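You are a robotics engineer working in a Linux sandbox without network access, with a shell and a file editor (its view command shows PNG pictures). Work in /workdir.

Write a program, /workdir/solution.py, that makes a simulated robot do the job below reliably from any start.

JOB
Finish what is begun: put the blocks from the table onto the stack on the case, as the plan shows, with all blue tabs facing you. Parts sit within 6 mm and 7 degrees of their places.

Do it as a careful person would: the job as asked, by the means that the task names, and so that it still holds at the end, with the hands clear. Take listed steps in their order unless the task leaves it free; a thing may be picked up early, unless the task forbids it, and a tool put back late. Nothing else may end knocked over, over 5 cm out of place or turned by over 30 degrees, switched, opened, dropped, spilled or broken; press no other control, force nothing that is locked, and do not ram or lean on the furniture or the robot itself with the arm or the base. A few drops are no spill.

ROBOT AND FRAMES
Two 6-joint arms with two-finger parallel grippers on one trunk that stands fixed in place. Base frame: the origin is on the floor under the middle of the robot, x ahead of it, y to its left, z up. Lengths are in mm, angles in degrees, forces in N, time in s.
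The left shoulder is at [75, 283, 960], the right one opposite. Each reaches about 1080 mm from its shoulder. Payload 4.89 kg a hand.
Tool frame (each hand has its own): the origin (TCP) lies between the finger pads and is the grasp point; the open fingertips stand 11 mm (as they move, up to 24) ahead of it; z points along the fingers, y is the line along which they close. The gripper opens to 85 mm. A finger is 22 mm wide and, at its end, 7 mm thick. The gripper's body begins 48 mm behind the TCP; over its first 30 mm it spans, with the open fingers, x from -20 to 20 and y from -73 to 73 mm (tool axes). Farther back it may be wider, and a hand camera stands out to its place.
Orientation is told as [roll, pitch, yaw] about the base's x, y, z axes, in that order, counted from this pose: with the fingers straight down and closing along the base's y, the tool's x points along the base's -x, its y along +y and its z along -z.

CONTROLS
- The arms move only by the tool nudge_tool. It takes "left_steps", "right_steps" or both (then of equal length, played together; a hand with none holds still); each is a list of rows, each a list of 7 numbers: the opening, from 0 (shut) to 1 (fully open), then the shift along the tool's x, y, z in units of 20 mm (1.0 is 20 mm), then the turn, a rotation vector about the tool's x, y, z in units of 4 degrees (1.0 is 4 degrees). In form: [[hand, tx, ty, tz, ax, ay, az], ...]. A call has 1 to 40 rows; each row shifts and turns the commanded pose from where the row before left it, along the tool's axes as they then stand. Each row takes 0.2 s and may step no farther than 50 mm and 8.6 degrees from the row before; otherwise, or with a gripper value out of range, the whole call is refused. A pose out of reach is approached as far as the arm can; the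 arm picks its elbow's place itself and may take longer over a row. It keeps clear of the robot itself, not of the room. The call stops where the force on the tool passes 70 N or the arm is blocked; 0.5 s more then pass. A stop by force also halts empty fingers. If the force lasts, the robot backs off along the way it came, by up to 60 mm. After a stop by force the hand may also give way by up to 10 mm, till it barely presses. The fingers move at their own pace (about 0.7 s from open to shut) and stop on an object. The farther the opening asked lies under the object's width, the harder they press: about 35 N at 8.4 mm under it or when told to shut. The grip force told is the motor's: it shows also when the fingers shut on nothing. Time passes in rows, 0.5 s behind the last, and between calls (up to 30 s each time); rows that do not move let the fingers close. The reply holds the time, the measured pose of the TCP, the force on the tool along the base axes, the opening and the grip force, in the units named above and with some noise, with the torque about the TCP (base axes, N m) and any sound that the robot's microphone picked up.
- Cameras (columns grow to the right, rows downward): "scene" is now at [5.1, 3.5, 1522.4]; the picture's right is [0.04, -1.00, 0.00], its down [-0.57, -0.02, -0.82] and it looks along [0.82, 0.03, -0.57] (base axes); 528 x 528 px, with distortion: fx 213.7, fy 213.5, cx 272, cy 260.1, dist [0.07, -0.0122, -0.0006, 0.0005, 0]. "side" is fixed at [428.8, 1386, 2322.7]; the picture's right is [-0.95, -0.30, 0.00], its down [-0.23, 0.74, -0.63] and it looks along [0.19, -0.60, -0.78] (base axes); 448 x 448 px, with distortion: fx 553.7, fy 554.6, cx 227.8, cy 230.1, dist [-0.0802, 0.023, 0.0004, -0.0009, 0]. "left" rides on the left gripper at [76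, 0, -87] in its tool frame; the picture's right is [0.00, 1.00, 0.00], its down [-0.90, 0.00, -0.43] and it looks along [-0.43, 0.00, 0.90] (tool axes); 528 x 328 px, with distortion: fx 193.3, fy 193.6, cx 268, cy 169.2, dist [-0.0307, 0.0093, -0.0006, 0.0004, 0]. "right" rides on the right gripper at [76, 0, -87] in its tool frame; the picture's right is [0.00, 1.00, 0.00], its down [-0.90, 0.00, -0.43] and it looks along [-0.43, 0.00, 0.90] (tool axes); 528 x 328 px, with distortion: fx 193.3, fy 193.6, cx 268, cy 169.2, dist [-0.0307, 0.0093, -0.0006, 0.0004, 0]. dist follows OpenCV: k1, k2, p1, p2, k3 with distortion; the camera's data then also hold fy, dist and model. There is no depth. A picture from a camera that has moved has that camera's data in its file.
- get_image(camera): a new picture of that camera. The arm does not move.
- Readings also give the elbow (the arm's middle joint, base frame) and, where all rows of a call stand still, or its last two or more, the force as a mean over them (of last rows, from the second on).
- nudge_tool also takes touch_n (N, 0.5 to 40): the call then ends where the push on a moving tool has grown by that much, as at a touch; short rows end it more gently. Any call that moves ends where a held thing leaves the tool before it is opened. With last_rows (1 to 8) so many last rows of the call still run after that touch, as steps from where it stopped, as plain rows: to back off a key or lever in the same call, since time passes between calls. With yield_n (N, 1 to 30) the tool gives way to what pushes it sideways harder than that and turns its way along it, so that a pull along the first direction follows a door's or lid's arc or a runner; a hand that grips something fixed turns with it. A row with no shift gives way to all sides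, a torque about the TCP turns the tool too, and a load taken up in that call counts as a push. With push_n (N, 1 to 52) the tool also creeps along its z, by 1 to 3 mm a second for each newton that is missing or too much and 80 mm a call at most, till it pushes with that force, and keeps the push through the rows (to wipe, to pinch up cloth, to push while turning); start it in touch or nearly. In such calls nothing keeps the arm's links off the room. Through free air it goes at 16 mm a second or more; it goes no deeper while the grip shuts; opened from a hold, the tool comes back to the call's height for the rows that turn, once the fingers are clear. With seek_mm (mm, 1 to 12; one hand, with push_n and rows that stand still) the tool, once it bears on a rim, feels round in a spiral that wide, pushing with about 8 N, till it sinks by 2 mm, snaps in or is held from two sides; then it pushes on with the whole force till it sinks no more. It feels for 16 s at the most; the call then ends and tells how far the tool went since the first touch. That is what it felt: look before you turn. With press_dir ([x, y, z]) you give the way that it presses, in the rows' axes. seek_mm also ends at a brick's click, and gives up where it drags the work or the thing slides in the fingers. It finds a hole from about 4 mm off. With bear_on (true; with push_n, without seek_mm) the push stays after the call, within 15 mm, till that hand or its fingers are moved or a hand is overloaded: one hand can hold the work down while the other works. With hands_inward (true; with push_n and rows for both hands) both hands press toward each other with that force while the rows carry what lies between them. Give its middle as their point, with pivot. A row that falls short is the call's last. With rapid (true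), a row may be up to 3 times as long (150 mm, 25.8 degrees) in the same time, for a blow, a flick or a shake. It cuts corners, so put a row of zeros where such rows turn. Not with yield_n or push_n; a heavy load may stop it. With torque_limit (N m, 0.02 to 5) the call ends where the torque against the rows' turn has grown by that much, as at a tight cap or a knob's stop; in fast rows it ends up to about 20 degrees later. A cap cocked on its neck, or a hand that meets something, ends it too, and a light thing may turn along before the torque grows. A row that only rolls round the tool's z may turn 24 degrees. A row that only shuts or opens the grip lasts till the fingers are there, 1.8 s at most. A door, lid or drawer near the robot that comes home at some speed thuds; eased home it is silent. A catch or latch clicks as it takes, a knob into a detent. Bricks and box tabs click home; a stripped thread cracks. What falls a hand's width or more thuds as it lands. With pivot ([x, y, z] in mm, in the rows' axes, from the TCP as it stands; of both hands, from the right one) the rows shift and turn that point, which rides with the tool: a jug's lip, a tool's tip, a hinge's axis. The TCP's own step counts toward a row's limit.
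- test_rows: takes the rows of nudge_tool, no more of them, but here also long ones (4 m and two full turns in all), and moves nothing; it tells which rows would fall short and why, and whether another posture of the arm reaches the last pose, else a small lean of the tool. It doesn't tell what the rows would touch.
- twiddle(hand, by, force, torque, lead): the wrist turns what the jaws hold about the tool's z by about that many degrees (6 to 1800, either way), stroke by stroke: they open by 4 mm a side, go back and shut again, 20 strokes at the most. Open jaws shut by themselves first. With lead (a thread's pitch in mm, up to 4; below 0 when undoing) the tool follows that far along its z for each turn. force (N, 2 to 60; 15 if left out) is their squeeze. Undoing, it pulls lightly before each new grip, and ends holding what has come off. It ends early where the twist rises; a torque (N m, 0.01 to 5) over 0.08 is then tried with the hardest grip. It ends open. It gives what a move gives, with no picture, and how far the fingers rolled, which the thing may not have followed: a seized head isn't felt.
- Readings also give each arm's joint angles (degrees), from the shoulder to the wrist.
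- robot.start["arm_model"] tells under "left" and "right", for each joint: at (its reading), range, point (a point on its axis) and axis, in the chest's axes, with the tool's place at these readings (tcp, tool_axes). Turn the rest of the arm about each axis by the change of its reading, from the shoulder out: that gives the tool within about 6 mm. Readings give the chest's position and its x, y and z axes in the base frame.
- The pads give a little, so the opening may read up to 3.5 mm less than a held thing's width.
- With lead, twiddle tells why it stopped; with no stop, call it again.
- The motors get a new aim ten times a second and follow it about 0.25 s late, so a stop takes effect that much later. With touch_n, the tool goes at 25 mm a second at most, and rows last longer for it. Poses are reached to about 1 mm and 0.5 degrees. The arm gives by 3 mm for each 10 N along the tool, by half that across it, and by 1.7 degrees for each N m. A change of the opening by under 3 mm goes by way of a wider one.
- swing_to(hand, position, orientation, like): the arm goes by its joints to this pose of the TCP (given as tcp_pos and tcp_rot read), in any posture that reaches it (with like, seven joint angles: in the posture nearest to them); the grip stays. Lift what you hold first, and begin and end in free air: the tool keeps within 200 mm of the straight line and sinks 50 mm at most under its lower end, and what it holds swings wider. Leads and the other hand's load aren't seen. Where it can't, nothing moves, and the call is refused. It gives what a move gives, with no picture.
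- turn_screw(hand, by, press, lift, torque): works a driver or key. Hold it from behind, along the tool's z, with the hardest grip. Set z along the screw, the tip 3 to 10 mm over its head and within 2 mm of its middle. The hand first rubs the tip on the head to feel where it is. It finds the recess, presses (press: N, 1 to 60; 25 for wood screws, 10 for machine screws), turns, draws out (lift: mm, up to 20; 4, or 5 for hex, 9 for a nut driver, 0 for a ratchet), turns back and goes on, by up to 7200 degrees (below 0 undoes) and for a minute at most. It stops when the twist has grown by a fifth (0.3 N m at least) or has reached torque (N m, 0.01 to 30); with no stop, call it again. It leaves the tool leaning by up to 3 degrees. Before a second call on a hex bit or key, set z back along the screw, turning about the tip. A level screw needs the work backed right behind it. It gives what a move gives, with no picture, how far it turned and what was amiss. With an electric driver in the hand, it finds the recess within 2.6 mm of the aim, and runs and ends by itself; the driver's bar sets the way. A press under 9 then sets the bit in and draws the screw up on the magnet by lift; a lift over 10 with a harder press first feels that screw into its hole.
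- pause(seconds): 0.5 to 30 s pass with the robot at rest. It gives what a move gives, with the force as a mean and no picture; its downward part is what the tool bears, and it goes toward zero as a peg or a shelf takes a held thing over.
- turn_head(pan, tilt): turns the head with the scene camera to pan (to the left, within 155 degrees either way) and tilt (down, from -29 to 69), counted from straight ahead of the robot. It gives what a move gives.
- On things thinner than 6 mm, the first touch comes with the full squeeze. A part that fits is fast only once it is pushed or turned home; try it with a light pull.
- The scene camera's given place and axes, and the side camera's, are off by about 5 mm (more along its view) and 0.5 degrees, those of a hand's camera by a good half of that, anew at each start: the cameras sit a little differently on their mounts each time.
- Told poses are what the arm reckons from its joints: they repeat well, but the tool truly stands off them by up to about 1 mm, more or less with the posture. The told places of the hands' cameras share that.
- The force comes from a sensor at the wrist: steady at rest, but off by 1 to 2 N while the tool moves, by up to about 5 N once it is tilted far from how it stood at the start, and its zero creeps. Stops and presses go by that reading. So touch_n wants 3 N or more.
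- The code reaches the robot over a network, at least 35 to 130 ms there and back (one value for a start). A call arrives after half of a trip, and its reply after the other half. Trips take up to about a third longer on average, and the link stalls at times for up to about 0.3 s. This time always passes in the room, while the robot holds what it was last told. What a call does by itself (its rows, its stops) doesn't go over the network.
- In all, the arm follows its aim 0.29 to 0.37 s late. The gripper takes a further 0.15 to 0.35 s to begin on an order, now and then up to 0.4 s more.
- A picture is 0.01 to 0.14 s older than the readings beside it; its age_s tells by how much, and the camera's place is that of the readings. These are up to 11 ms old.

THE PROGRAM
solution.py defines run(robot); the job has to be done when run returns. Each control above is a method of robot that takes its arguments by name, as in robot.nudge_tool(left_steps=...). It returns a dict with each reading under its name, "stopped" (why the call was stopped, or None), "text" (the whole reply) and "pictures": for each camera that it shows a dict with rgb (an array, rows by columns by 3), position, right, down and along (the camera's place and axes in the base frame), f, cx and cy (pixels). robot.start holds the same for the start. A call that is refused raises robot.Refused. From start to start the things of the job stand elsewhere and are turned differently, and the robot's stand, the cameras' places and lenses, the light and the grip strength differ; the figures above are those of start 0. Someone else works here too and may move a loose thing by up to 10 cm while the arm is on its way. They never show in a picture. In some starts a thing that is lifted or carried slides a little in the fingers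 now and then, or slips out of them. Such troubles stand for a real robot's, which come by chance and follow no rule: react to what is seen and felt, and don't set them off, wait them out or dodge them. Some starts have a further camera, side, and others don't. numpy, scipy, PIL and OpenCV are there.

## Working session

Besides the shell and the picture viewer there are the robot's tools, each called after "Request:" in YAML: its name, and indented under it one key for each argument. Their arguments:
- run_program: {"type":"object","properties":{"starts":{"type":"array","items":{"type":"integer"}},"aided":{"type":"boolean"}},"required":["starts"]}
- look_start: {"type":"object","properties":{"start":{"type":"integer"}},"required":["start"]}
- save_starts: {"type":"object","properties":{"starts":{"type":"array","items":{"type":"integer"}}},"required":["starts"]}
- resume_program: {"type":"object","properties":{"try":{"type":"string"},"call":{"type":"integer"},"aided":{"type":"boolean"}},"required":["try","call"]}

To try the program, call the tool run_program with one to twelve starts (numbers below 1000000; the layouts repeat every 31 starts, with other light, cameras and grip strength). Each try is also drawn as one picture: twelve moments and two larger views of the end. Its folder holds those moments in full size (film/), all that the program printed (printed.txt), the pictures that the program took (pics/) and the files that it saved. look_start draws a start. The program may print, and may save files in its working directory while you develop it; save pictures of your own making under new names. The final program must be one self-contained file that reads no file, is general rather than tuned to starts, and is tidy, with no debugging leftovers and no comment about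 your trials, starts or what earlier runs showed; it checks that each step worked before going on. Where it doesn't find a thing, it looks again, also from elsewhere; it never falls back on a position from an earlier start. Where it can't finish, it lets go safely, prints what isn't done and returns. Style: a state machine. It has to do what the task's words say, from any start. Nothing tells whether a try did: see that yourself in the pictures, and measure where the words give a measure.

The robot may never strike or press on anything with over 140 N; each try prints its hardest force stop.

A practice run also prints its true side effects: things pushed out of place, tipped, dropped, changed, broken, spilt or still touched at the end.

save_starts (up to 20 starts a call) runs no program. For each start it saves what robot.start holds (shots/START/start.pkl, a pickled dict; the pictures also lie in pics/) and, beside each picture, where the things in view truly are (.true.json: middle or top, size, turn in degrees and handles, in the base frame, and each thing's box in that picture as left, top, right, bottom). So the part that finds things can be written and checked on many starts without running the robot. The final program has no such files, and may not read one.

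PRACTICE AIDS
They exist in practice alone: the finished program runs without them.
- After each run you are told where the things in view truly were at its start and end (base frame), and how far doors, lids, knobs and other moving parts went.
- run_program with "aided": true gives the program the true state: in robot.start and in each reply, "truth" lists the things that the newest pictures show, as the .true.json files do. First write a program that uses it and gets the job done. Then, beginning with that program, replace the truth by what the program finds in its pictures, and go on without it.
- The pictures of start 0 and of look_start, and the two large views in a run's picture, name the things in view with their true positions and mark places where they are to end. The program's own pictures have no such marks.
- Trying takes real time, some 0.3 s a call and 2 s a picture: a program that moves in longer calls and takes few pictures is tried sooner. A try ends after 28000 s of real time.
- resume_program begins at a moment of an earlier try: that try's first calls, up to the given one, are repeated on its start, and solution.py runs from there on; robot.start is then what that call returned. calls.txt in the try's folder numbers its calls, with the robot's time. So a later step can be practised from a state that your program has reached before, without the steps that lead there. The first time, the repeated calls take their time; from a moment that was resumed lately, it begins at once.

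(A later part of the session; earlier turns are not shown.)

```bash
cd /workdir/dev && cat p2b.py p3.py
```

```text
def blobs(mask, least):
    """The pixels (column, row) of each connected patch of a mask that has at least so many."""
    labels, _ = ndimage.label(mask)
    sizes = np.bincount(labels.ravel())
    return [np.argwhere(labels == i)[:, ::-1] for i in np.flatnonzero(sizes >= least) if i]


def quadrangle(points):
    """Corners of the outline of these points, from its four longest sides, clockwise."""
    hull = cv2.convexHull(points.astype(np.float32))
    hull = cv2.approxPolyDP(hull, 0.004 * cv2.arcLength(hull, True), True)[:, 0]
    ends = np.c_[hull, np.ones(len(hull))]
    lines = np.cross(ends, np.roll(ends, -1, 0))
    lines = lines[np.sort(np.argsort(np.hypot(*lines[:, :2].T))[-4:])]
    corners = np.cross(lines, np.roll(lines, -1, 0))
    return corners[:, :2] / (corners[:, 2:] + 1e-12)


def read_grid(view, corners, columns, rows):
    """The blocks drawn between these corners (from top left), if they fit such a grid."""
    square = np.float32([(0, rows), (columns, rows), (columns, 0), (0, 0)])
    warp = cv2.getPerspectiveTransform(square, np.float32(corners))
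    cells = np.array(list(np.ndindex(columns, rows)))

    def pixels(*spots):
        flat = cv2.perspectiveTransform(cells[:, None] + np.array(spots), warp).reshape(-1, 2)
        return view.project(view.eye + view.rays(flat)).reshape(len(cells), -1, 2)

    inside = pixels(*itertools.product((0.42, 0.6, 0.78), (0.22, 0.4, 0.58)))
    shares = np.array([sample(view.share(c) * view.usable, inside).mean(1) for c in BLOCK_COLOURS])
    if shares.max(0).min() < 0.3:
        return []
    strokes = pixels(*[spot for t in (0.3, 0.45, 0.6) for edge in (0.14, 0.2, 0.26)
                       for spot in ((t, 1 - edge), (edge, 1 - t))])
    marked = np.linalg.norm(sample(view.rgb, strokes).mean(1) - sample(view.rgb, inside).mean(1), axis=1)
    blocks = []
    for i, colour in enumerate(BLOCK_COLOURS):
        labels, count = ndimage.label((shares.argmax(0) == i).reshape(columns, rows))
        for label in range(1, count + 1):
            own = np.flatnonzero(labels == label)
            own = own[np.argsort(-marked[own])]
            if len(own) != 4 or marked[own[0]] < 1.5 * marked[own[1]]:
                return []
            places = [tuple(cell) for cell in cells[own].tolist()]
            blocks.append(Block(colour, places, places[0]))
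    return blocks


def plans_in(view):
    """Each plan that a picture shows in full: its blocks, and its corners as flat points."""
    masks = [ndimage.binary_closing(view.hsv[..., 1] * view.usable > pale, np.ones((gap, gap)))
             for pale, gap in ((0.3, 3), (0.36, 5))]
    for pixels in itertools.chain(*(blobs(mask, 1500) for mask in masks)):
        areas = [sample(view.share(colour), pixels[::20]).mean() for colour in BLOCK_COLOURS]
        corners = quadrangle(view.flatten(pixels))
        if np.sum(np.greater(areas, 0.03)) >= 4 and len(corners) == 4:
            upward = (corners + np.roll(corners, -1, 0)) @ view.pose[2, :2]
            corners = np.roll(corners, -upward.argmax(), 0)
            for columns, rows in itertools.product(range(2, 13), range(2, 9)):
                blocks = read_grid(view, corners, columns, rows) if columns * rows % 4 == 0 else []
                if len(blocks) >= 4:
                    yield blocks, corners


def read_plan(views):
    """The plan's blocks as most pictures show them, and a box around its board."""
    readings = [(view, *plan) for view in views for plan in plans_in(view)]
    if not readings:
        raise Trouble("the plan cannot be read")
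    texts = [[(b.name, b.cells) for b in blocks] for _, blocks, _ in readings]
    view, blocks, corners = readings[texts.index(max(texts, key=lambda t: (len(t), texts.count(t))))]
    columns, rows = np.max([cell for b in blocks for cell in b.cells], 0) + 1.0
    square = np.array([(0, rows, 0), (columns, rows, 0), (columns, 0, 0), (0, 0, 0)])
    _, rot, pos = cv2.solvePnP(square, corners, np.eye(3), None)

    def sheet(cell):
        return view.pose @ frame(cv2.Rodrigues(rot)[0], cell * pos[:, 0])

    def agreement(cell):
        return sum(sample(other.share(b.colour), other.project(
            apply(sheet(cell), cell * np.c_[np.add(b.cells, within), np.zeros(4)]))).sum()
            for other in views for b in blocks for within in (0.15, 0.85))

    cell = max(np.arange(15.0, 60.0), key=agreement)
    board = Boxes([(cell * columns / 2, cell * (rows / 2 + 0.2), -10)],
                  [(cell * (columns / 2 + 1.1), cell * (rows / 2 + 1.4), 10)])
    return blocks, board.at(sheet(cell))


def sightings(views, colour, hidden):
    """Where patches of a colour that could be a block lie: (how many pictures agree, view, point).

    What the pictures show of the hidden boxes is left out."""
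    found, shares = [], [view.share(colour) * view.usable for view in views]
    for view, share in zip(views, shares):
        pixels = np.argwhere(share > 0.5)
        mask = np.zeros(share.shape, bool)
        if len(pixels):
            mask[share > 0.5] = hidden.first_hit(view.eye, view.rays(view.flatten(pixels[:, ::-1])))[0] < 0
        mask = ndimage.binary_closing(ndimage.binary_opening(mask, np.ones((4, 4))), np.ones((7, 7)))
        for pixels in blobs(mask, 120):
            flat = view.flatten(pixels)
            angles = (1 + (flat * flat).sum(1)) ** -1.5 / view.focal.prod()
            away = np.sqrt(5 * CUBE ** 2 / angles.sum()) * np.linspace(0.5, 1.3, 60)
            points = view.eye + np.outer(away, unit(angles @ view.rays(flat)))
            votes = sum(sample(s, other.project(points)) for other, s in zip(views, shares))
            found.append((votes.max(), view, points[votes > votes.max() - 0.5].mean(0)))
    return sorted(found, key=lambda sighting: -sighting[0])


# ---------------------------------------------------------------- planning

# A way to hold a block: the tool's pose in the block's frame, the width between the
# fingers, the opening to come with, and the point that they close on.
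Grasp = collections.namedtuple("Grasp", "pose width opening point")

# One handling of a block: the tool takes it at the pose "entry" (in the block's frame)
# and lays it down at "target", or stacks it if that is None.
Move = collections.namedtuple("Move", "block arm grasp entry target")


def tab_grasps():
    """On the rib that ends up level, so that the pads bear the weight; the camera either side."""
    point = np.array([3.0, RIB_OUT - RIB_THICK / 2, CUBE / 2 + TIP_GAP])
    return [Grasp(frame(turn("z", flip) @ DOWN, point + fingertip(RIB_THICK) * UP),
                  RIB_THICK, 18.0, point) for flip in (0, 180)]


def free_faces(block):
    """Each cube and direction in which fingers can close on that cube alone."""
    for cube, across in itertools.product(block.cubes, np.r_[np.eye(3), -np.eye(3)]):
        beside = np.linalg.norm(np.abs(block.cubes - cube) - PITCH * np.abs(across), axis=1)
        if beside.min() > 1 and (cube.any() or not across[2]):
            yield cube, across


def cube_grasps(block):
    """On the middle of a cube, from all round."""
    grasps = []
    for (cube, across), angle in itertools.product(free_faces(block), np.radians(range(0, 360, 10))):
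        ahead = np.cos(angle) * np.roll(across, 1) + np.sin(angle) * np.roll(across, 2)
        rot = np.c_[np.cross(across, ahead), across, ahead]
        grasps.append(Grasp(frame(rot, cube - (fingertip(CUBE) - 6) * ahead), CUBE, 62.0, cube))
    return grasps


def high_grasps(block):
    """Leaning holds on the upper part of a block that lies tab up: on a cube's rim or a rib."""
    sites = [(cube + (CUBE / 2 - 17) * UP, across, CUBE, 64.0)
             for cube, across in free_faces(block) if not across[2]]
    sites += [([4, RIB_OUT - RIB_THICK / 2, CUBE / 2 + 2], way * np.eye(3)[1], RIB_THICK, 24.0)
              for way in (1, -1)]
    sites += [([RIB_THICK / 2 - RIB_OUT, -4, CUBE / 2 + 2], way * np.eye(3)[0], RIB_THICK, 24.0)
              for way in (1, -1)]
    grasps = []
    for (point, across, width, opening), lean in itertools.product(sites, np.radians(range(-45, 50, 5))):
        ahead = np.sin(lean) * np.cross(across, UP) - np.cos(lean) * UP
        pos = point + FINGER_WIDTH / 2 * abs(np.sin(lean)) * UP - fingertip(width) * ahead
        grasps.append(Grasp(frame(np.c_[np.cross(across, ahead), across, ahead], pos),
                            width, opening, np.array(point)))
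    return grasps


def awkwardness(rot):
    """0 for a block lying tab up, 1 square on a side, 2 aslant on a side, 3 tab down."""
    if abs(rot[2, 2]) > 0.6:
        return 0 if rot[2, 2] > 0 else 3
    return 1 if np.abs(rot[2, :3]).max() > 0.97 else 2


def stacking_order(blocks):
    """The blocks from below and from the middle outward, each after all that it rests on."""
    middle, order, taken = np.mean([b.column for b in blocks]), [], set()
    while len(order) < len(blocks):
        ready = [b for b in blocks if b not in order
                 and all(r == 0 or (c, r - 1) in taken.union(b.cells) for c, r in b.cells)]
        if not ready:
            raise Trouble("the plan as read cannot be stacked")
        order.append(min(ready, key=lambda b: (b.bottom, abs(b.column - middle))))
        taken.update(order[-1].cells)
    return order


class World:
    """What has been seen so far, and the plans that follow from it."""

    def __init__(self, arms):
        self.arms = arms
        self.blocks = []
        self.stack = None
        self.level = None
        self.board = Boxes()
        self.spots = np.zeros((0, 2))

    def loose(self):
        return [b for b in self.blocks if not b.stacked]

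    def standing(self):
        return [b for b in self.blocks if b.stacked]

    def case_top(self):
        return self.stack[2, 3] - CUBE / 2

    def surface(self, spot):
        """The height of what lies under this spot: the case or the table."""
        on_case = self.case().distance(np.array([[*spot[:2], self.case_top()]]))[0] < 1
        return self.case_top() if on_case else self.level

    def case(self):
        """The case under the stack, and its handle."""
        middle = max(c for b in self.blocks for c, _ in b.cells) * PITCH / 2
        half = (self.case_top() - self.level) / 2
        return Boxes([[middle, -CUBE / 2 - half, 0], [middle, -CUBE / 2 - half, 95]],
                     [[190, half, 96], [70, half / 2, 15]]).at(self.stack)

    def room(self, *without):
        if self.stack is None:
            return Room(boxes=self.board)
        boxes = self.board + self.case()
        for block in self.blocks:
            if block.pose is not None and block not in without:
                boxes += block.solid.at(block.pose)
        return Room(self.level, boxes)

    def move_stack(self, stack):
        for block in self.standing():
            block.pose = stack @ inv(self.stack) @ block.pose
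        self.stack = stack

    def before(self, block):
        """The loose blocks that have to be stacked before this one."""
        return [b for b in self.blocks[:self.blocks.index(block)] if not b.stacked]

    def spread(self, block):
        """How far aside to set a block, to leave room for those that go in between two others."""
        tight, taken = [], set()
        for other in self.blocks:
            tight += [c for c, r in other.cells if r == other.bottom and {(c - 1, r), (c + 1, r)} <= taken]
            taken.update(other.cells)
        return 0.5 * (block.column - np.mean(tight)) if tight else 0.0

    def way_down(self, block):
        """The stages of a block's way into its place, each as (height, shift to the side).

        At each height the block comes to the top edge of a neighbour, and at zero to rest."""
        edges = []
        for (c, r), other in itertools.product(block.cells, self.standing()):
            places = apply(inv(self.stack) @ other.pose, other.cubes)[:, 0]
            edges += [((r2 - r + 1) * PITCH, c - c2, x - c2 * PITCH)
                      for (c2, r2), x in zip(other.cells, places) if abs(c2 - c) == 1 and r2 >= r
                      and (c2, r2 + 1) not in other.cells and (c, r - 1) not in block.cells]
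        want, stages = self.spread(block), []
        low, high = want - 4, want + 4
        for height in sorted({edge[0] for edge in edges}, reverse=True):
            low = max([low] + [x - PLAY for h, side, x in edges if h == height and side > 0])
            high = min([high] + [x + PLAY for h, side, x in edges if h == height and side < 0])
            lean = sum({side for h, side, _ in edges if h == height})
            stages.append((height, (low + high) / 2 + lean * abs(high - low) / 4))
        gap = min(0.3, (high - low) / 2)
        return stages + [(0.0, np.clip(want, low + gap, high - gap))]

    def place(self, block, height=0.0, aside=0.0):
        return self.stack @ block.slot @ frame(pos=(aside, height, 0))

    def reaches_place(self, block, arm, grasp):
        tool = self.place(block) @ grasp.pose
        poses = [tool, shifted(tool, 110 * UP), shifted(tool, -BACK_OFF * tool[:3, 2])]
        return arm.clearance(poses, self.room(*self.blocks), grasp.opening) > 4

    def stack_move(self, block, pose):
        """The move that takes a block lying at this pose to the stack when its turn has come."""
        if pose[2, 2] < 0.9 or self.in_the_way(block, pose):
            return None
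        room, options = self.room(block), []
        for other in self.before(block):
            room.boxes += other.solid.at(self.place(other))
        inward = np.mean([b.column for b in self.blocks]) - block.tab[0]
        for arm, grasp in itertools.product(self.arms, tab_grasps()):
            tool = pose @ grasp.pose
            gap = arm.clearance([tool, shifted(tool, LIFT * UP)], room, grasp.opening)
            if gap > 7 and self.reaches_place(block, arm, grasp):
                sees_stack = grasp.pose[0, 0] * inward > 0
                cost = np.linalg.norm(tool[:3, 3] - arm.model.base) - 5 * min(gap, 20) - 40 * sees_stack
                options.append((cost, len(options), Move(block, arm, grasp, grasp.pose, None)))
        return min(options)[2] if options else None

    def straighten_move(self, block):
        """The move that takes a block by its tab where it stands in the stack."""
        arms = sorted(self.arms, key=lambda arm: -arm.sign * block.pose[1, 3])
        for arm, grasp in itertools.product(arms, tab_grasps()):
            if (arm.clearance([block.pose @ grasp.pose], self.room(block), grasp.opening) > -1
                    and self.reaches_place(block, arm, grasp)):
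                return Move(block, arm, grasp, grasp.pose, None)
        return None

    def in_the_way(self, block, pose):
        """Whether a block lying here hinders the stacking of those before it."""
        room = Room(boxes=block.solid.at(pose))
        for other in self.before(block):
            place, grasp = self.place(other), tab_grasps()[0]
            gaps = [arm.clearance([place @ grasp.pose], room, grasp.opening) for arm in self.arms]
            gaps.append(room.boxes.distance(apply(place, other.skin)).min())
            if any(-np.inf < gap < 12 for gap in gaps):
                return True
        return False

    def holds(self, block, grasps, skews):
        """The ways to take a block with one of these grasps, the best first.

        The hand may come a little askew, since the block turns as the fingers close."""
        room, own, options = self.room(block), Room(boxes=block.solid.at(block.pose)), []
        for grasp, skew in itertools.product(grasps, skews):
            pivot = frame(pos=apply(block.pose, grasp.point))
            tool = pivot @ frame(turn("z", skew)) @ inv(pivot) @ block.pose @ grasp.pose
            if tool[2, 2] > -0.3:
                continue
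            poses = [shifted(tool, -back * tool[:3, 2]) for back in (0, HOVER / 2, HOVER)]
            for arm in self.arms:
                gap = arm.clearance(poses + [shifted(tool, LIFT * UP)], room, grasp.opening)
                if gap > 4 and arm.clearance(poses, own, grasp.opening) > 1.5:
                    cost = (60 * tool[2, 2] + abs(skew) - 2 * min(gap, 12)
                            + 0.2 * np.linalg.norm(grasp.point - block.middle)
                            + 0.02 * np.linalg.norm(tool[:3, 3] - arm.model.base)
                            + 0.03 * abs(arm.model.joints(tool)[5]))
                    move = Move(block, arm, grasp, inv(block.pose) @ tool, None)
                    options.append((cost, len(options), move))
        return [option[2] for option in sorted(options)]

    def free_pose(self, move, rest, ready):
        """A free pose on the table, resting so, at which this hold can leave its block.

        ready: the block has to go to the stack from there without more ado."""
        block, arm, grasp = move[:3]
        tool = block.lying(rest, (0, 0), self.level) @ grasp.pose
        balls = hand_balls(grasp.opening)
        if tool[2, 2] > -0.4 or (apply(tool, balls[:, :3])[:, 2] - balls[:, 3]).min() < self.level + 4:
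            return None
        room, here = self.room(block), block.centre()[:2]
        free = room.boxes.distance(np.c_[self.spots, np.full(len(self.spots), self.level + CUBE)])
        reach = np.min([np.linalg.norm(self.spots - a.model.base[:2], axis=1) for a in self.arms], 0)
        cost = np.linalg.norm(self.spots - here, axis=1) - 3 * np.minimum(free, 110)
        usable = (free > 70) & (reach < 830)
        usable &= np.linalg.norm(self.spots - arm.model.base[:2], axis=1) < 980
        for spot in self.spots[usable][np.argsort(cost[usable])][:40]:
            poses = [block.lying(turn("z", yaw) @ rest, spot, self.level) for yaw in range(0, 360, 30)]
            for pose in sorted(poses, key=lambda p: apart(p, block.pose)[1]):
                tool = pose @ grasp.pose
                ways = [tool, shifted(tool, LIFT * UP), shifted(tool, -HOVER * tool[:3, 2])]
                if (room.boxes.distance(apply(pose, block.skin)).min() > 25
                        and arm.clearance(ways, Room(boxes=room.boxes), grasp.opening) > 15
                        and arm.clearance(ways, room, grasp.opening) > 3
                        and (not ready or self.stack_move(block, pose))):
                    return pose
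        return None

    def lay_move(self, holds, worst):
        """The first of these holds that can lay its block down well, or less awkwardly than this."""
        for aim, ready in [(0, True)] + [(aim, False) for aim in range(worst)]:
            for move in holds:
                for rest in move.block.steady:
                    target = self.free_pose(move, rest, ready) if awkwardness(rest) == aim else None
                    if target is not None:
                        return move._replace(target=target)
        return None

    def relay_move(self, block):
        """A move that lays a block down better than it lies."""
        now = awkwardness(block.pose)
        choices = [(cube_grasps(block), (0,))]
        if now == 0:
            choices += [(high_grasps(block), skews) for skews in ((0, -8, 8), (-16, 16), (-24, 24))]
        moves = (self.lay_move(self.holds(block, *choice), now) for choice in choices)
        return next(filter(None, moves), None)
```

```bash
cd /workdir/dev && cat p3b.py
```

```text
# ---------------------------------------------------------------- finding things

UPRIGHT = turn("xz", 90, -90)
ANY_TURN = Rotation.random(700, random_state=0).as_matrix()

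# How freely a fit may shift along x, y, z and turn about them.
FREE = [20, 20, 20, 10, 10, 10]
RESTING = [20, 20, 3, 0.05, 0.05, 20]
STANDING = [20, 20, 20, 0.01, 0.01, 10]
UNTURNED = [10, 10, 10, 0.01, 0.01, 0.01]
BETWEEN_PADS = [10, 0.5, 10, 0.01, 15, 0.01]

# Merits of a fit.
SURE = 0.58
LIKELY = 0.45


def find_stack(world, views):
    """Find the stack's frame, from its lowest blocks if it is not where it was."""
    if not world.standing() or not track_stack(world, views, STANDING):
        rots = [turn("z", yaw) @ UPRIGHT for yaw in range(-60, 61, 15)]
        best = Fit(None, 0.3)
        for block in (b for b in world.blocks if b.bottom == 0):
            poses = [frame(rot, point - rot @ block.middle) @ inv(block.slot)
                     for _, _, point in sightings(views, block.colour, world.board)[:6] for rot in rots]
            best = better(best, Model.of((block, block.slot)).best_fit(views, poses, world.board, STANDING))
        if best.pose is None:
            raise Trouble("the stack is not to be seen")
        world.stack = best.pose
        world.level = world.level or world.case_top()
        for block in world.blocks:
            block.stacked, block.pose = False, None
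        check_stack(world, views)
        if not world.standing() or not track_stack(world, views, STANDING):
            raise Trouble("the stack does not match the plan")
    check_stack(world, views)


def track_stack(world, views, freedom=UNTURNED):
    """Fit the standing blocks as one, and tell whether they were found."""
    standing = world.standing()
    model = Model.of(*((b, inv(world.stack) @ b.pose) for b in standing))
    stack, support = model.fit(views, world.stack, world.room(*standing).boxes, freedom, (9, 6, 4, 3, 2, 2))
    DBG('track', to_step(inv(world.stack) @ stack), round(support, 2))
    if support > 0.35:
        world.move_stack(stack)
    return support > 0.35


def check_stack(world, views, blocks=None):
    """See which blocks stand in the stack, and note those that are not where they should be."""
    for block in blocks or [b for b in world.blocks if b.stacked or b.pose is None]:
        believed = block.pose if block.stacked else world.place(block)
        poses = [believed @ frame(turn("y", yaw)) for yaw in (0, -12, 12)]
        pose, merit = refit(world, block, views, poses)
        DBG('check', block.colour, pose is not None and to_step(inv(believed) @ pose), round(merit, 2))
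        block.stacked = merit > LIKELY and near(pose, world.place(block), 18, 25)
        if not block.stacked:
            block.pose = None
        else:
            block.pose = believed if near(pose, believed, 3.5, 4) else pose


def find_gains(world, views):
    """The gains of red, green and blue that make the case's lid grey in a camera's pictures."""
    across = np.linspace(0, max(b.column for b in world.blocks) * PITCH, 15)
    lid = apply(world.stack, [(x, -CUBE / 2, z) for x in across for z in (50, 70)])
    colours = [colour for view in views for colour in sample(view.raw, view.project(lid))
               * sample(view.usable, view.project(lid))[:, None] if colour.min() > 0.2]
    grey = np.median(colours, 0) if len(colours) > 20 else np.ones(3)
    return np.clip(grey.mean() / grey, 0.8, 1.25)


def find_level(world, views):
    """The table's height, roughly, from the blocks that lie on it."""
    heights = [point[2] - CUBE / 2 for block in world.loose()
               for votes, _, point in sightings(views, block.colour, world.board)[:3] if votes > 1.5]
    return np.median(heights or [world.level])


def refit(world, block, views, poses):
    """The best fit of a loose block near these poses; level, unless it clearly leans."""
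    others = world.room(block).boxes
    fit = block.model.best_fit(views, poses, others, RESTING)
    if fit.pose is not None:
        leaning = block.model.best_fit(views, [fit.pose], others, FREE)
        if leaning.merit > fit.merit + 0.02 and apart(fit.pose, leaning.pose)[1] > 3:
            return leaning
    return fit


def guesses(world, block, views):
    """Sets of poses that a loose block may have, the commonest first."""
    if block.pose is not None:
        yield [block.pose]
    others = world.room(block).boxes
    seen, rests = sightings(views, block.colour, others), block.rests()

    def likeliest(options):
        options.sort(key=lambda option: -block.model.overlap([option[0]], option[1], others))
        return [pose for _, pose in options[:60]]

    for group in (rests[:1], rests[1:]):
        options = []
        for (_, view, point), rest, level in itertools.product(seen, group, (world.level, world.case_top())):
            height = apply(block.lying(rest, point, level), block.middle)[2]
            stretch = (height - view.eye[2]) / (point - view.eye)[2]
            spot = view.eye + stretch * (point - view.eye)
            if 0.6 < stretch < 1.4 and world.surface(spot) == level:
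                options += [(view, block.lying(turn("z", yaw) @ rest, spot, level))
                            for yaw in range(0, 360, 15)]
        yield likeliest(options)
    aloft = [(view, point) for _, view, point in seen if 0 < point[2] - world.level < 320]
    yield likeliest([(view, frame(rot, point - rot @ block.middle))
                     for view, point in aloft[:4] for rot in ANY_TURN])


def find_block(world, block, views):
    """The pose of a loose block, or None."""
    best = Fit(None, LIKELY)
    for poses in guesses(world, block, views):
        best = better(best, refit(world, block, views, poses))
        DBG('find', block.colour, len(poses), round(best.merit, 2))
        if best.merit > SURE:
            break
    return best.pose


def find_hold(world, arm, view):
    """The pose of the block in a hand; it may have slid or turned between the pads."""
    block, axes = arm.load, view.tool[:3, :3]
    others, believed = world.room(block).boxes, view.tool @ inv(arm.grasp)
    pads = view.tool @ frame(pos=(0, 0, fingertip(view.opening) - 6))
    poses = [pads @ frame(turn("y", angle), (x, 0, z)) @ inv(pads) @ believed
             for x, z, angle in itertools.product((-7, 0, 7), (-5, 0, 5, 10), range(-30, 31, 10))]
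    steady = block.model.best_fit([view], [believed], others, UNTURNED)
    slid = block.model.best_fit([view], poses, others, BETWEEN_PADS, axes, tries=4)
    slid = better(slid, block.model.best_fit([view], [believed], others, BETWEEN_PADS, axes))
    DBG('hold', *[(f.pose is not None and to_step(inv(believed) @ f.pose), round(f.merit, 2)) for f in (steady, slid)])
    if better(steady, slid).merit < LIKELY:
        raise Trouble(f"the {block.name} is not to be seen in the hand")
    return slid.pose if slid.merit > steady.merit + 0.04 else steady.pose


def find_spots(world, views):
    """Points of the table that are well away from its edges and from foreign things."""
    grid = np.mgrid[300:1400:25, -1100:1100:25].astype(float)
    points = np.c_[grid.reshape(2, -1).T, np.full(grid[0].size, world.level)]
    boxes, wood, looks = world.room().boxes, 0, 0
    for view in views:
        pixels = view.project(points)
        shown = sample(view.usable, pixels) * (boxes.first_hit(view.eye, unit(points - view.eye))[0] < 0)
        wood, looks = wood + shown * sample(view.share("wood"), pixels), looks + shown
    table = (wood > 0.4 * looks) | (boxes.distance(points) < np.where(looks > 0.5, 20, 70))
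    labels, _ = ndimage.label(ndimage.distance_transform_edt(table.reshape(grid[0].shape), 25) >= 100)
    return grid[:, labels == np.bincount(labels.ravel(), minlength=2)[1:].argmax() + 1].T
```

```bash
cd /workdir/dev && cat p4.py harness.py
```

```text
# ---------------------------------------------------------------- the job

# Where the left hand looks from (pitch, x, y, z), mirrored for the right one, and how
# these places shift (x, y, z) each time that something has not been found.
VIEWPOINTS = [(0, 700, 480, 1100), (-42, 880, 420, 1100), (-42, 860, 130, 1100),
              (0, 780, 130, 1100), (-40, 640, 110, 1080)]
VIEW_SHIFTS = [(0, 0, 0), (120, 50, -20), (-60, -70, 30), (60, 140, -30), (100, -110, 20)]
PARKING = (0, 520, 520, 1080)

# A block is set right if it is farther from its place than this (mm, degrees).
CROOKED = (5.0, 5.5)
MOST_TROUBLES = 14
MOST_MOVES = 9


def viewpoint(arm, pitch, x, y, z):
    return frame(turn("y", pitch) @ DOWN, (x, arm.sign * y, z))


class Job:
    """The state machine: each state does one step, checks it and returns the next state."""

    def __init__(self, robot):
        readings = dict(robot.start)
        self.failures = (Trouble, robot.Refused)
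        self.arms = [Arm(robot, side, readings) for side in ("left", "right")]
        self.world = World(self.arms)
        self.move = None
        self.moves = collections.Counter()
        self.troubles = 0
        self.fruitless = 0

    def run(self):
        state = self.survey
        while state is not None:
            try:
                state = state()
            except self.failures as trouble:
                print(f"{state.__name__}: {trouble}")
                self.troubles += 1
                state = self.recover if self.troubles <= MOST_TROUBLES + 2 else self.give_up

    # States

    def survey(self):
        """Look over the table; find the plan, the stack and the loose blocks."""
        world, views = self.world, []
        shift = VIEW_SHIFTS[self.fruitless % len(VIEW_SHIFTS)]
        self.fruitless += 1
        for arm in self.arms:
            views += self.look_from(arm, [viewpoint(arm, pitch, *np.add(place, shift))
                                          for pitch, *place in VIEWPOINTS])
        if not world.standing():
            blocks, world.board = read_plan(views)
            world.blocks = stacking_order(blocks)
        find_stack(world, views)
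        if all(block.pose is None for block in world.loose()) and not len(world.spots):
            world.level = find_level(world, views)
        for block in world.loose():
            block.pose = find_block(world, block, views)
        missing = [block.name for block in world.loose() if block.pose is None]
        if missing and self.fruitless < len(VIEW_SHIFTS):
            raise Trouble("not found: the " + "; the ".join(missing))
        feet = [block.foot() for block in world.loose() if block.pose is not None]
        if feet and not len(world.spots):
            world.level = np.median(feet)
        world.spots = find_spots(world, views)
        return self.choose

    def choose(self):
        """Decide on the next move: set a block right, lay one ready, or stack one."""
        world = self.world
        if self.troubles > MOST_TROUBLES:
            return self.give_up
        found = [b for b in world.loose() if b.pose is not None]
        moves = itertools.chain(
            (world.straighten_move(b) for b in self.crooked() if self.moves[b] < MOST_MOVES - 4),
            (world.relay_move(b) for b in found
             if self.moves[b] < MOST_MOVES - 1 and not world.stack_move(b, b.pose)),
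            (world.stack_move(b, b.pose) for b in found
             if self.moves[b] < MOST_MOVES and not world.before(b)))
        self.move = next(filter(None, moves), None)
        if self.move:
            return self.approach
        if not world.loose():
            return self.inspect
        return self.survey if self.fruitless < len(VIEW_SHIFTS) else self.give_up

    def approach(self):
        """Bring the hand before the block and see exactly how it lies."""
        block, arm, grasp, entry, _ = self.move
        planned = block.pose
        self.moves[block] += 1
        self.make_way(arm)
        arm.asked = grasp.opening
        arm.travel(planned @ entry @ frame(pos=(0, 0, -HOVER)), self.world.room())
        self.sight(arm, block)
        needed = not block.stacked or block in self.crooked()
        return self.take if needed and near(block.pose, planned, 9, 6) else self.choose

    def take(self):
        """Close the fingers on the block."""
        block, arm, grasp, entry, _ = self.move
        tool = block.pose @ entry
        if (arm.line(tool @ frame(pos=(0, 0, 10 - HOVER)), 5, touch_n=6)
                or arm.line(tool, 4, touch_n=6) and not near(arm.pose, tool, 3, 3)):
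            raise Trouble(f"the fingers met something on their way to the {block.name}")
        arm.grip(0)
        if not self.holding():
            arm.grip(grasp.opening)
            raise Trouble(f"the fingers missed the {block.name}")
        arm.load, arm.grasp = block, grasp.pose
        was_stacked, block.stacked = block.stacked, False
        return self.straighten if was_stacked else self.lift

    def lift(self):
        """Lift the block and see how it hangs; lay it down again if the hold is poor."""
        block, arm, grasp, _, target = self.move
        origin = block.pose
        arm.shift(LIFT * UP, 9)
        self.measure()
        if target is not None:
            return self.lay
        if near(arm.grasp, grasp.pose, 5, 10):
            return self.carry
        self.move = self.move._replace(target=origin)
        return self.lay

    def lay(self):
        """Lay the block down on the table."""
        world, (block, arm, grasp, _, target) = self.world, self.move
        room = world.room(block)
        for _ in range(3):
            hold = arm.grasp
            if target is None or arm.clearance([target @ hold], room, grasp.opening) < 2:
                move = world.lay_move([self.move._replace(grasp=grasp._replace(pose=hold))], 4)
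                if move is None:
                    raise Trouble(f"there is no place to lay down the {block.name}")
                target = move.target
            arm.travel(shifted(target @ hold, LIFT * UP), room)
            self.measure()
            if near(arm.grasp, hold, 4, 4):
                break
        tool = target @ arm.grasp
        arm.line(shifted(tool, (LIFT - 5) * UP))
        if not arm.line(shifted(tool, 6 * UP), 5, touch_n=5):
            arm.line(shifted(tool, -8 * UP), 1, touch_n=4)
        if self.holding() and arm.pose[2, 3] > tool[2, 3] + 12:
            spot = apply(target, block.middle)[:2]
            world.spots = world.spots[np.linalg.norm(world.spots - spot, axis=1) > 130]
            raise Trouble(f"something lies where the {block.name} was to go")
        self.let_go(arm, grasp.opening)
        block.pose = target
        self.sight(arm, block)
        self.fruitless = 0
        return self.choose

    def carry(self):
        """Stand the block up and bring it over its place."""
        world, (block, arm) = self.world, self.move[:2]
        height, aside = world.way_down(block)[0]
        arm.travel(world.place(block, height + 20, aside) @ arm.grasp, world.room(block))
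        return self.lower

    def lower(self):
        """Lower the block past its neighbours' edges, feeling for the gap if it lands on one."""
        block, arm = self.move[:2]
        stages, dodged = self.world.way_down(block), 0.0
        for (top, aside), (bottom, _) in zip(stages, stages[1:]):
            self.align(top + 7, aside + dodged)
            for dodge in (0, 0.9, -0.9, 1.8, -1.8, 2.8, -2.8):
                if dodge:
                    arm.shift(5 * UP)
                    self.align(self.height(), aside + dodged + dodge)
                if not arm.shift((bottom + 7 - self.height()) * UP, 2.5, touch_n=4):
                    dodged += dodge
                    break
            else:
                raise Trouble(f"the {block.name} does not go into its place")
        self.align(4, stages[-1][1] + dodged / 2)
        return self.seat

    def straighten(self):
        """Raise a crooked block a little and bring it over its place."""
        self.move.arm.shift(2 * UP)
        self.align(2, self.world.way_down(self.move.block)[-1][1])
        return self.seat

    def seat(self):
        """Go down in small steps until the stack bears the block."""
        block, arm = self.move[:2]
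        hanging = arm.rest(4)[2]
        arm.shift((1.0 - self.height()) * UP, 1.5)
        while arm.rest()[2] - hanging < 2 and self.holding():
            if self.height() < -6:
                raise Trouble(f"nothing bears the {block.name}")
            arm.shift(-0.7 * UP)
        return self.release

    def release(self):
        """Let go, back off and see that the block stands."""
        block, arm = self.move[:2]
        block.pose, block.stacked = arm.pose @ inv(arm.grasp), True
        self.let_go(arm, 13)
        self.sight(arm, block)
        self.fruitless = 0
        return self.choose

    def inspect(self):
        """Look at the whole stack from the front."""
        world = self.world
        x, y, _ = np.mean([block.centre() for block in world.blocks], 0)
        arm = self.arms[0 if y > 0 else 1]
        top = max(apply(block.pose, block.corners)[:, 2].max() for block in world.blocks)
        known = self.crooked()
        find_stack(world, self.look_from(arm, [viewpoint(arm, -50, x - 130, arm.sign * y + aside, top + 30)
                                               for aside in (-90, 0, 90)]))
        return self.choose if world.loose() or set(self.crooked()) - set(known) else self.finish

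    def recover(self):
        """Get the hand clear; lay down what it still holds, or else look again."""
        if self.move is None:
            return self.survey if self.fruitless < len(VIEW_SHIFTS) else self.give_up
        block, arm = self.move[:2]
        if arm.load and self.holding():
            boxes = self.world.room(block).boxes
            for _ in range(5):
                skin = apply(arm.pose @ inv(arm.grasp), block.skin)
                if min(boxes.distance(skin).min(), skin[:, 2].min() - self.world.level - CUBE) < 16:
                    arm.shift(25 * UP, 5, touch_n=10)
            self.move = self.move._replace(target=None)
            return self.lay
        if arm.load:
            print(f"the {block.name} has slipped out of the fingers")
            block.pose = None
        self.move = None
        self.let_go(arm, max(arm.asked, 13))
        return self.survey

    def give_up(self):
        """Set down what a hand still holds on whatever is under it."""
        for arm in (arm for arm in self.arms if arm.load):
            try:
                arm.shift((self.world.level - arm.pose[2, 3]) * UP, 3, touch_n=4)
                self.let_go(arm, self.move.grasp.opening)
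            except self.failures as trouble:
                print(f"give_up: {trouble}")
        return self.finish

    def finish(self):
        """Take the hands away and tell what is not done."""
        for arm in self.arms:
            try:
                self.make_way(arm)
            except self.failures as trouble:
                print(f"finish: {trouble}")
        undone = ([f"the {block.name} is not on the stack" for block in self.world.loose()]
                  + [f"the {block.name} stands crooked" for block in self.crooked()]
                  + ["the plan was not read"] * (not self.world.blocks))
        print("Not done: " + "; ".join(undone) if undone else "The stack stands as the plan shows.")

    # Steps that the states share

    def crooked(self):
        world = self.world
        return [b for b in world.standing() if not near(b.pose @ frame(pos=b.middle),
                                                        world.place(b) @ frame(pos=b.middle), *CROOKED)]

    def make_way(self, arm):
        """Park the other arm."""
        for other in self.arms:
            if other is not arm and not near(other.pose, viewpoint(other, *PARKING), 10, 4):
                other.travel(viewpoint(other, *PARKING), self.world.room())

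    def look_from(self, arm, poses):
        """Pictures from those of the poses that the open hand can get to."""
        self.make_way(arm)
        arm.asked, room, views = FULL_OPEN, self.world.room(), []
        for pose in poses:
            if arm.clearance([pose], room, FULL_OPEN) > 20:
                arm.travel(pose, room)
                views.append(arm.look())
        if views and arm.mount is CAMERA_MOUNT:
            arm.mount = find_mount(views)
            for view in views:
                view.set_mount(arm.mount)
        return views

    def sight(self, arm, block):
        """Measure the block that is before the empty hand."""
        world, views = self.world, [arm.look()]
        if block.stacked:
            block.stacked = False
            track_stack(world, views)
            block.stacked = True
            check_stack(world, views, [block])
        else:
            poses = [shifted(block.pose, (x, y, 0)) for x, y in itertools.product((0, -8, 8), repeat=2)]
            pose, merit = refit(world, block, views, poses)
            DBG('sight', block.colour, pose is not None and to_step(inv(block.pose) @ pose), round(merit, 2))
            block.pose = pose if merit > SURE else None
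        if block.pose is None:
            raise Trouble(f"the {block.name} is not where it was")

    def holding(self):
        arm = self.move.arm
        arm.rest(2)
        return abs(arm.opening - self.move.grasp.width) < 0.1 * self.move.grasp.width + 2.2

    def measure(self):
        """See how the block sits in the fingers, and return the picture."""
        block, arm = self.move[:2]
        if not self.holding():
            raise Trouble(f"the {block.name} is no longer held")
        view = arm.look()
        block.pose = find_hold(self.world, arm, view)
        arm.grasp = inv(block.pose) @ view.tool
        return view

    def height(self):
        """How far the held block is above its place."""
        block, arm = self.move[:2]
        return (arm.pose @ inv(arm.grasp))[2, 3] - self.world.place(block)[2, 3]

    def align(self, height, aside):
        """Measure the held block and the stack in one picture, and bring it over its place."""
        block, arm = self.move[:2]
        if not track_stack(self.world, [self.measure()]):
            raise Trouble("the stack is not where it was")
        arm.settle(self.world.place(block, height, aside) @ arm.grasp)

    def let_go(self, arm, opening):
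        arm.grip(opening)
        arm.load = None
        goal = arm.pose @ frame(pos=(0, 0, -BACK_OFF))
        if arm.clearance([goal], self.world.room(), opening) > 0:
            arm.line(goal, 9)


def run(robot):
    Job(robot).run()

import pickle,traceback,sys,copy,time
np.set_printoptions(precision=1,suppress=True,linewidth=200)
LOG=[]; OUT=[]
def DBG(*a): OUT.append('    '+' '.join(str(x) for x in a).replace('array','').replace('np.float64',''))
def print(*a):
    OUT.append('!! '+' '.join(map(str,a))); sys.stdout.write(' '.join(map(str,a))[:110]+'\n')
class Spy:
    def __init__(s,robot): s.r=robot; s.start=robot.start; s.Refused=robot.Refused; s.job=None; s.state=''
    def nudge_tool(s,**k):
        r=s.r.nudge_tool(**k); side='left' if 'left_steps' in k else 'right'
        h=[l for l in r['text'].split('\n') if 'heard' in l]
        if r['stopped'] or h or s.state=='seat' and len(k[side+'_steps'])>2: DBG('nudge',r['t'],r[side+'_tcp_pos'],r[side+'_contact_force'],r[side+'_opening'],r['stopped'] or '',h or '')
        return r
    def get_image(s,camera):
        r=s.r.get_image(camera=camera); a=s.job.arms[camera=='right']; w=s.job.world; m=s.job.move
        LOG.append(dict(picture=r['pictures'][camera],pose=a.pose,opening=a.opening,side=camera,tag=s.state,truth=r.get('truth'),mount=a.mount,grasp=a.grasp,load=a.load and a.load.name,
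            block=m and m.block.name,belief=[(b.name,b.pose,b.stacked) for b in w.blocks],stack=w.stack,level=w.level,board=(w.board.middle,w.board.half,w.board.axes),spots=w.spots))
        if m and m.block.pose is not None and r.get('truth'):
            b=m.block; P=a.pose@inv(a.grasp) if a.load else b.pose; c=apply(P,(b.corners.max(0)+b.corners.min(0))/2)
            t=min([t for t in r['truth'] if 'centre' in t],key=lambda t:np.linalg.norm(t['centre']-c))
            DBG('pic',len(LOG)-1,'truth-belief',t['centre']-c,t.get('yaw'),t.get('tilt'))
        else: DBG('pic',len(LOG)-1)
        return r
def run(robot):
    spy=Spy(robot); job=spy.job=Job(spy)
    for n in 'survey choose approach take lift lay carry lower straighten seat release inspect recover give_up finish'.split():
        def wrap(f,n=n):
            def g():
                spy.state=n; m=job.move
                OUT.append(f"{n} t={job.arms[0].readings['t']} "+(f"{m.block.colour} {m.arm.side} {m.grasp.opening}" if m else '')); return f()
            g.__name__=n; return g
        setattr(job,n,wrap(getattr(job,n)))
    try: job.run()
    except Exception: OUT.append(traceback.format_exc()); print('CRASH')
    finally:
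        open('out.txt','w').write('\n'.join(OUT)+'\n'); pickle.dump(LOG,open('log.pkl','wb'))
```

```bash
cd /workdir/dev && cat lib.py t15.py t16.py t17.py t4.py truth.py; ls /workdir /workdir/runs 2>/dev/null; du -sh /workdir/*; df -h /workdir
```

```text
import sys,time,glob,pickle,os
sys.path.insert(0,'/workdir/dev')
exec(''.join(open(f'/workdir/dev/{n}.py').read() for n in ('p1','p2','p2b','p3','p3b','p4','truth') if os.path.exists(f'/workdir/dev/{n}.py')))
from lay import layout
from mont import montage
np.set_printoptions(precision=2,suppress=True,linewidth=200)
def draw(view,items,scale=2,others=None):
    im=(view.rgb*255).astype(np.uint8).copy()
    im=cv2.resize(im,None,fx=scale,fy=scale,interpolation=cv2.INTER_CUBIC)
    u=cv2.resize(view.usable,None,fx=scale,fy=scale)
    cs,_=cv2.findContours((u<0.5).astype(np.uint8),cv2.RETR_LIST,cv2.CHAIN_APPROX_NONE); cv2.drawContours(im,cs,-1,(255,0,255),1)
    for bx in items:
        P=bx.points().reshape(-1,8,3)
        for p in P:
            q=((view.project(p)+0.5)*scale-0.5)
            for i in range(8):
                for k in (1,2,4):
                    if i&k==0:
                        mid=(p[i]+p[i|k])/2; d=np.linalg.norm(mid-view.eye)
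                        if bx.first_hit(view.eye,unit(mid-view.eye)[None])[1][0]>d-1:
                            cv2.line(im,tuple((q[i]*16).astype(int).tolist()),tuple((q[i|k]*16).astype(int).tolist()),(255,255,0),1,cv2.LINE_AA,4)
    return im
def load_runs(pat='runs/00[78]*/log.pkl'):
    out=[]
    for f in sorted(glob.glob(pat)):
        L=pickle.load(open(f,'rb'))
        for side in ('left','right'):
            m=find_mount([View(l['picture'],l['pose'],CAMERA_MOUNT,l['opening']) for l in L if l['tag']=='survey' and l['side']==side])
            for l in L:
                if l['side']==side: l['mount']=m; l['view']=View(l['picture'],l['pose'],m,l['opening']); l['run']=f[5:16]
        out.append(L)
    return out
def DBG(*a): pass
class Rb: start=pickle.load(open('/workdir/shots/0/start.pkl','rb'))
def make_arms():
    rd=dict(Rb.start); return [Arm(Rb,s,rd) for s in ('left','right')]
def fresh_blocks(): return stacking_order([Block(*p) for p in PLAN])
BL=fresh_blocks()
def load_log(run):
    L=pickle.load(open(f'/workdir/runs/{run}/log.pkl','rb'))
    for i,l in enumerate(L):
        l['mount']=[k for k in L if k['side']==l['side']][-1]['mount']; l['i']=i; l['run']=run
    w=world_of([l for l in L if l['stack'] is not None][0])
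    for side in ('left','right'):
        g=find_gains(w,[view_of(dict(l)) for l in L[:10] if l['side']==side])
        for l in L:
            if l['side']==side: l['gains']=g
    return L
def view_of(l):
    if 'view' not in l: l['view']=View(l['picture'],l['pose'],l['opening'],l['mount'],l.get('gains',1))
    return l['view']
def world_of(l,true=False,blocks=None):
    import copy
    w=World(make_arms()); w.blocks=[copy.copy(b) for b in blocks or BL]; w.stack=l['stack']; w.level=l['level']; w.board=Boxes(*l['board']); w.spots=l['spots']
    for b,(n,p,s) in zip(w.blocks,l['belief']):
        b.pose,b.stacked=p,s
        if n==l['load']: b.pose=l['pose']@inv(l['grasp'])
        if true and p is not None:
            mid=(b.corners.max(0)+b.corners.min(0))/2; c=apply(b.pose,mid)
            t=min([t for t in l['truth'] if 'block' in t['name']],key=lambda t:np.linalg.norm(t['centre']-c))
            if np.linalg.norm(t['centre']-c)<25:
                R=turn('z',t['yaw'])@turn('x',t['tilt'] if abs(t['tilt']-90)>1.5 else 90); b.pose=frame(R,np.array(t['centre'])-R@mid)
    w.cur=next((b for b in w.blocks if b.name==l['block']),None)
    return w
def draw_match(view,model,pose,others,scale=4,reach=2):
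    import types
    keep={}
    def tr(fr,ev,arg):
        if ev=='return' and fr.f_code.co_name=='match': keep.update(fr.f_locals)
    sys.setprofile(tr); model.match(view,pose,others,reach); sys.setprofile(None)
    im=cv2.resize((view.rgb**0.8*255).astype(np.uint8),None,fx=scale,fy=scale,interpolation=cv2.INTER_CUBIC)
    v=keep['valid']; P=keep['pixel'][v]
    for p,n,s,d in zip(P,keep['normal'][v],keep['shift'][v],keep['distinct'][v]):
        a=(p+.5)*scale-.5; b=(p+n*np.clip(s,-4,4)+.5)*scale-.5
        cv2.circle(im,tuple((a*16).astype(int).tolist()),24,(255,255,255),-1,cv2.LINE_AA,4)
        if d>.08: cv2.circle(im,tuple((b*16).astype(int).tolist()),int(12+24*d),(0,255,0),-1,cv2.LINE_AA,4)
    lo=np.maximum((P.min(0)-10)*scale,0).astype(int); hi=((P.max(0)+10)*scale).astype(int)
    return im[lo[1]:hi[1],lo[0]:hi[0]]
exec(open('/workdir/dev/lib.py').read())
runs=[os.path.basename(d) for d in sorted(glob.glob('runs/009*')+glob.glob('runs/010*'))]
D=collections.defaultdict(list)
for run in runs:
    L=load_log(run)
    for l,n in zip(L,L[1:]):
        if l['tag'] in('lower','lift') and l['opening']<10:
            w=world_of(l,True); b=w.cur
            if l['tag']=='lift' and n['tag']!='lower': continue
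            C=frame(pos=b.middle)
            e=to_step(inv(b.pose@C)@l['pose']@inv(n['grasp'])@C)
            D[b.colour,int(n['grasp'][0,0]>0),l['tag']].append(e[[0,1,2,4]])
for k in sorted(D): print(k,len(D[k]),np.mean(D[k],0).round(1),np.std(D[k],0).round(1),np.abs(D[k]).max(0).round(1))
exec(open('/workdir/dev/lib.py').read())
runs=[os.path.basename(d) for d in sorted(glob.glob('runs/009*')+glob.glob('runs/010*'))]
A=[]
def cast(views):
    px=np.concatenate([v.rgb[v.usable>0][::7] for v in views]); px=px[(px.min(1)>.25)&(px.max(1)<.97)]
    lg=np.log(px/px[:,1:2]); c=np.zeros(3)
    for r in (.3,.25,.2,.2,.15,.15): c=np.median(lg[np.linalg.norm(lg-c,axis=1)<r],0)
    return np.exp(c)
for run in runs:
    L=load_log(run); l1=[l for l in L if l['tag']=='approach'][0]; w=world_of(l1,True); bx=w.room().boxes
    wb=[b for b in w.blocks if b.colour=='white'][0]
    P=dict(case=apply(w.stack,[(x,-18,z) for x in range(0,270,20) for z in (50,60,70)]),
      white=apply(wb.pose,wb.cubes[np.abs(wb.cubes).sum(1)>0]+[0,0,19]),
      paper=np.array([(s*.9,t,1.02) for s in(-1,1) for t in np.linspace(-.5,.5,9)])*w.board.half@w.board.axes[0].T+w.board.middle,
      wood=apply(w.stack,[(x,-98,z) for x in range(-450,700,30) for z in range(-100,180,30)]),
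      floor=apply(w.stack,[(x,-98,z) for x in range(-300,600,30) for z in range(250,300,20)]))
    for side in('left','right'):
        V=[view_of(l) for l in L[:10] if l['side']==side]; row=[]
        for k,p in P.items():
            c=np.concatenate([sample(v.rgb,v.project(p))[(sample(v.usable,v.project(p))>.99)&(bx.first_hit(v.eye,unit(p-v.eye))[1]>np.linalg.norm(p-v.eye,axis=1)-5)] for v in V])
            c=np.median(c,0) if len(c) else np.full(3,np.nan); row+=[c[0]/c[1],c[2]/c[1]]
        row+=list(cast(V)[[0,2]]); A.append(row)
        if side=='left': print(run[9:],side[0],np.array(row))
A=np.log(A).reshape(len(A),-1,2); names=list(P)+['auto']
print('raw',np.nanstd(A,0).ravel().round(3).tolist())
for i,n in enumerate(names): print(n,np.nanstd(A-A[:,i:i+1],0).ravel().round(3).tolist(),np.exp(np.nanmean(A[:,i],0)))
exec(open('/workdir/dev/lib.py').read())
runs=[os.path.basename(d) for d in sorted(glob.glob('runs/009*')+glob.glob('runs/010*'))]
I=[]
for run in runs:
    L=load_log(run)
    for p,l in zip(L,L[1:]):
        if l['tag'] in('lower','release','lift') and l['opening']<20 and l['i']<56:
            w=world_of(l,True); view_of(l); I.append((l['tag']+('1' if p['tag']=='lower'==l['tag'] else ''),l['view'],w))
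def ev(detail=False):
    D=collections.defaultdict(list); M={b.name:Model.of((b,frame())) for b in BL}
    for tag,v,w in I:
        b=w.cur; m=M[b.name]; C=frame(pos=b.middle); o=w.room(b).boxes
        p,q=m.fit([v],b.pose,o,RESTING if tag=='release' else BETWEEN_PADS,(6,4,3,2,2),np.eye(3) if tag=='release' else v.tool[:3,:3])
        e=np.r_[to_step(inv(b.pose@C)@p@C)[[0,1,2,4]],q]; D[tag].append(e); D[tag,b.colour].append(e)
    for k in sorted(D,key=str):
        if detail or isinstance(k,str): print('  ',k,np.mean(D[k],0),np.std(D[k],0)[:4],np.abs(D[k]).max(0).round(1)[:4])
for a in sys.argv[1:]:
    print(a); det=False; exec(a); ev(det)
exec(open('dev/lib.py').read())
class Rb: start=pickle.load(open('shots/0/start.pkl','rb'))
rd=dict(Rb.start); arms=[Arm(Rb,s,rd) for s in ('left','right')]
for i in range(31):
    w=true_world(arms,layout(i)); print(i,end=': ')
    for b in w.loose():
        if not w.stack_move(b,b.pose):
            t=time.time(); m=w.relay_move(b)
            if m: b.pose=m.target
            print(b.colour,m and m.grasp.opening,round(time.time()-t,1),end='; ')
print()
for b in w.loose():
    s=w.way_down(b); print(b.colour,round(w.spread(b),2),np.array(s).round(1).tolist()); b.stacked=True; b.pose=w.place(b,0,s[-1][1])
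PLAN=[('red',[(6,0),(7,0),(6,1),(7,1)],(7,0)),('green',[(3,0),(4,0),(5,0),(3,1)],(4,0)),('purple',[(0,0),(1,0),(2,0),(2,1)],(1,0)),
('yellow',[(1,1),(1,2),(2,2),(2,3)],(1,2)),('blue',[(4,1),(4,2),(3,2),(3,3)],(4,2)),('white',[(5,1),(5,2),(5,3),(6,2)],(5,2)),
('pink',[(0,1),(0,2),(0,3),(1,3)],(0,2)),('teal',[(7,2),(7,3),(7,4),(6,3)],(7,3)),('red',[(4,3),(4,4),(5,4),(6,4)],(5,4)),('orange',[(0,4),(1,4),(2,4),(3,4)],(1,4))]
def true_blocks(things):
    out=[]
    for (c,cells,tab),t in zip(PLAN,things):
        b=Block(c,cells,tab)
        R=turn('z',t['yaw'])@turn('x',t['tilt'])
        mid=(b.corners.max(0)+b.corners.min(0))/2
        b.pose=frame(R,np.array(t['centre'])-R@mid); b.stacked=t['tilt']>80
        out.append(b)
    return out
def true_stack(blocks):
    T=blocks[1].pose@inv(blocks[1].slot)
    x=round(T[0,3]/50)*50; y=round((T[1,3]-3.5*PITCH)/50)*50+3.5*PITCH
    T[:3,3]=[x,y,820+CUBE/2]
    return T
def true_room(blocks,stack,skip=()):
    bx=Boxes([[3.5*PITCH,-CUBE/2-40,0]],[[190,40,110]]).at(stack)
    for b in blocks:
        if b not in skip: bx=bx+b.solid.at(b.pose)
    return Room(740,bx)
def true_world(arms,things):
    w=World(arms); w.blocks=true_blocks(things); w.stack=true_stack(w.blocks); w.level=740.; w.blocks=stacking_order(w.blocks)
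    cx,cy=w.stack[0,3],w.stack[1,3]-131.25
    w.spots=np.array([(cx+x,cy+y) for x in range(-120,150,25) for y in range(-500,560,25)],float)
    return w
/workdir:
dev
pics
runs
shots
solution.py
start0
view

/workdir/runs:
002_start1
004_start0
005_start0
006_start0
007_start0
008_start15
008_start16
008_start18
008_start3
008_start33
008_start39
009_start0
009_start16
009_start3
010_start100
010_start101
010_start102
010_start103
010_start104
010_start105
010_start106
010_start107
010_start108
010_start110
010_start111
010_start112
752K	/workdir/dev
4.0K	/workdir/pics
1021M	/workdir/runs
127M	/workdir/shots
76K	/workdir/solution.py
1.3M	/workdir/start0
1.3M	/workdir/view
Filesystem      Size  Used Avail Use% Mounted on
/dev/vda        252G  2.5G   79G   4% /
```

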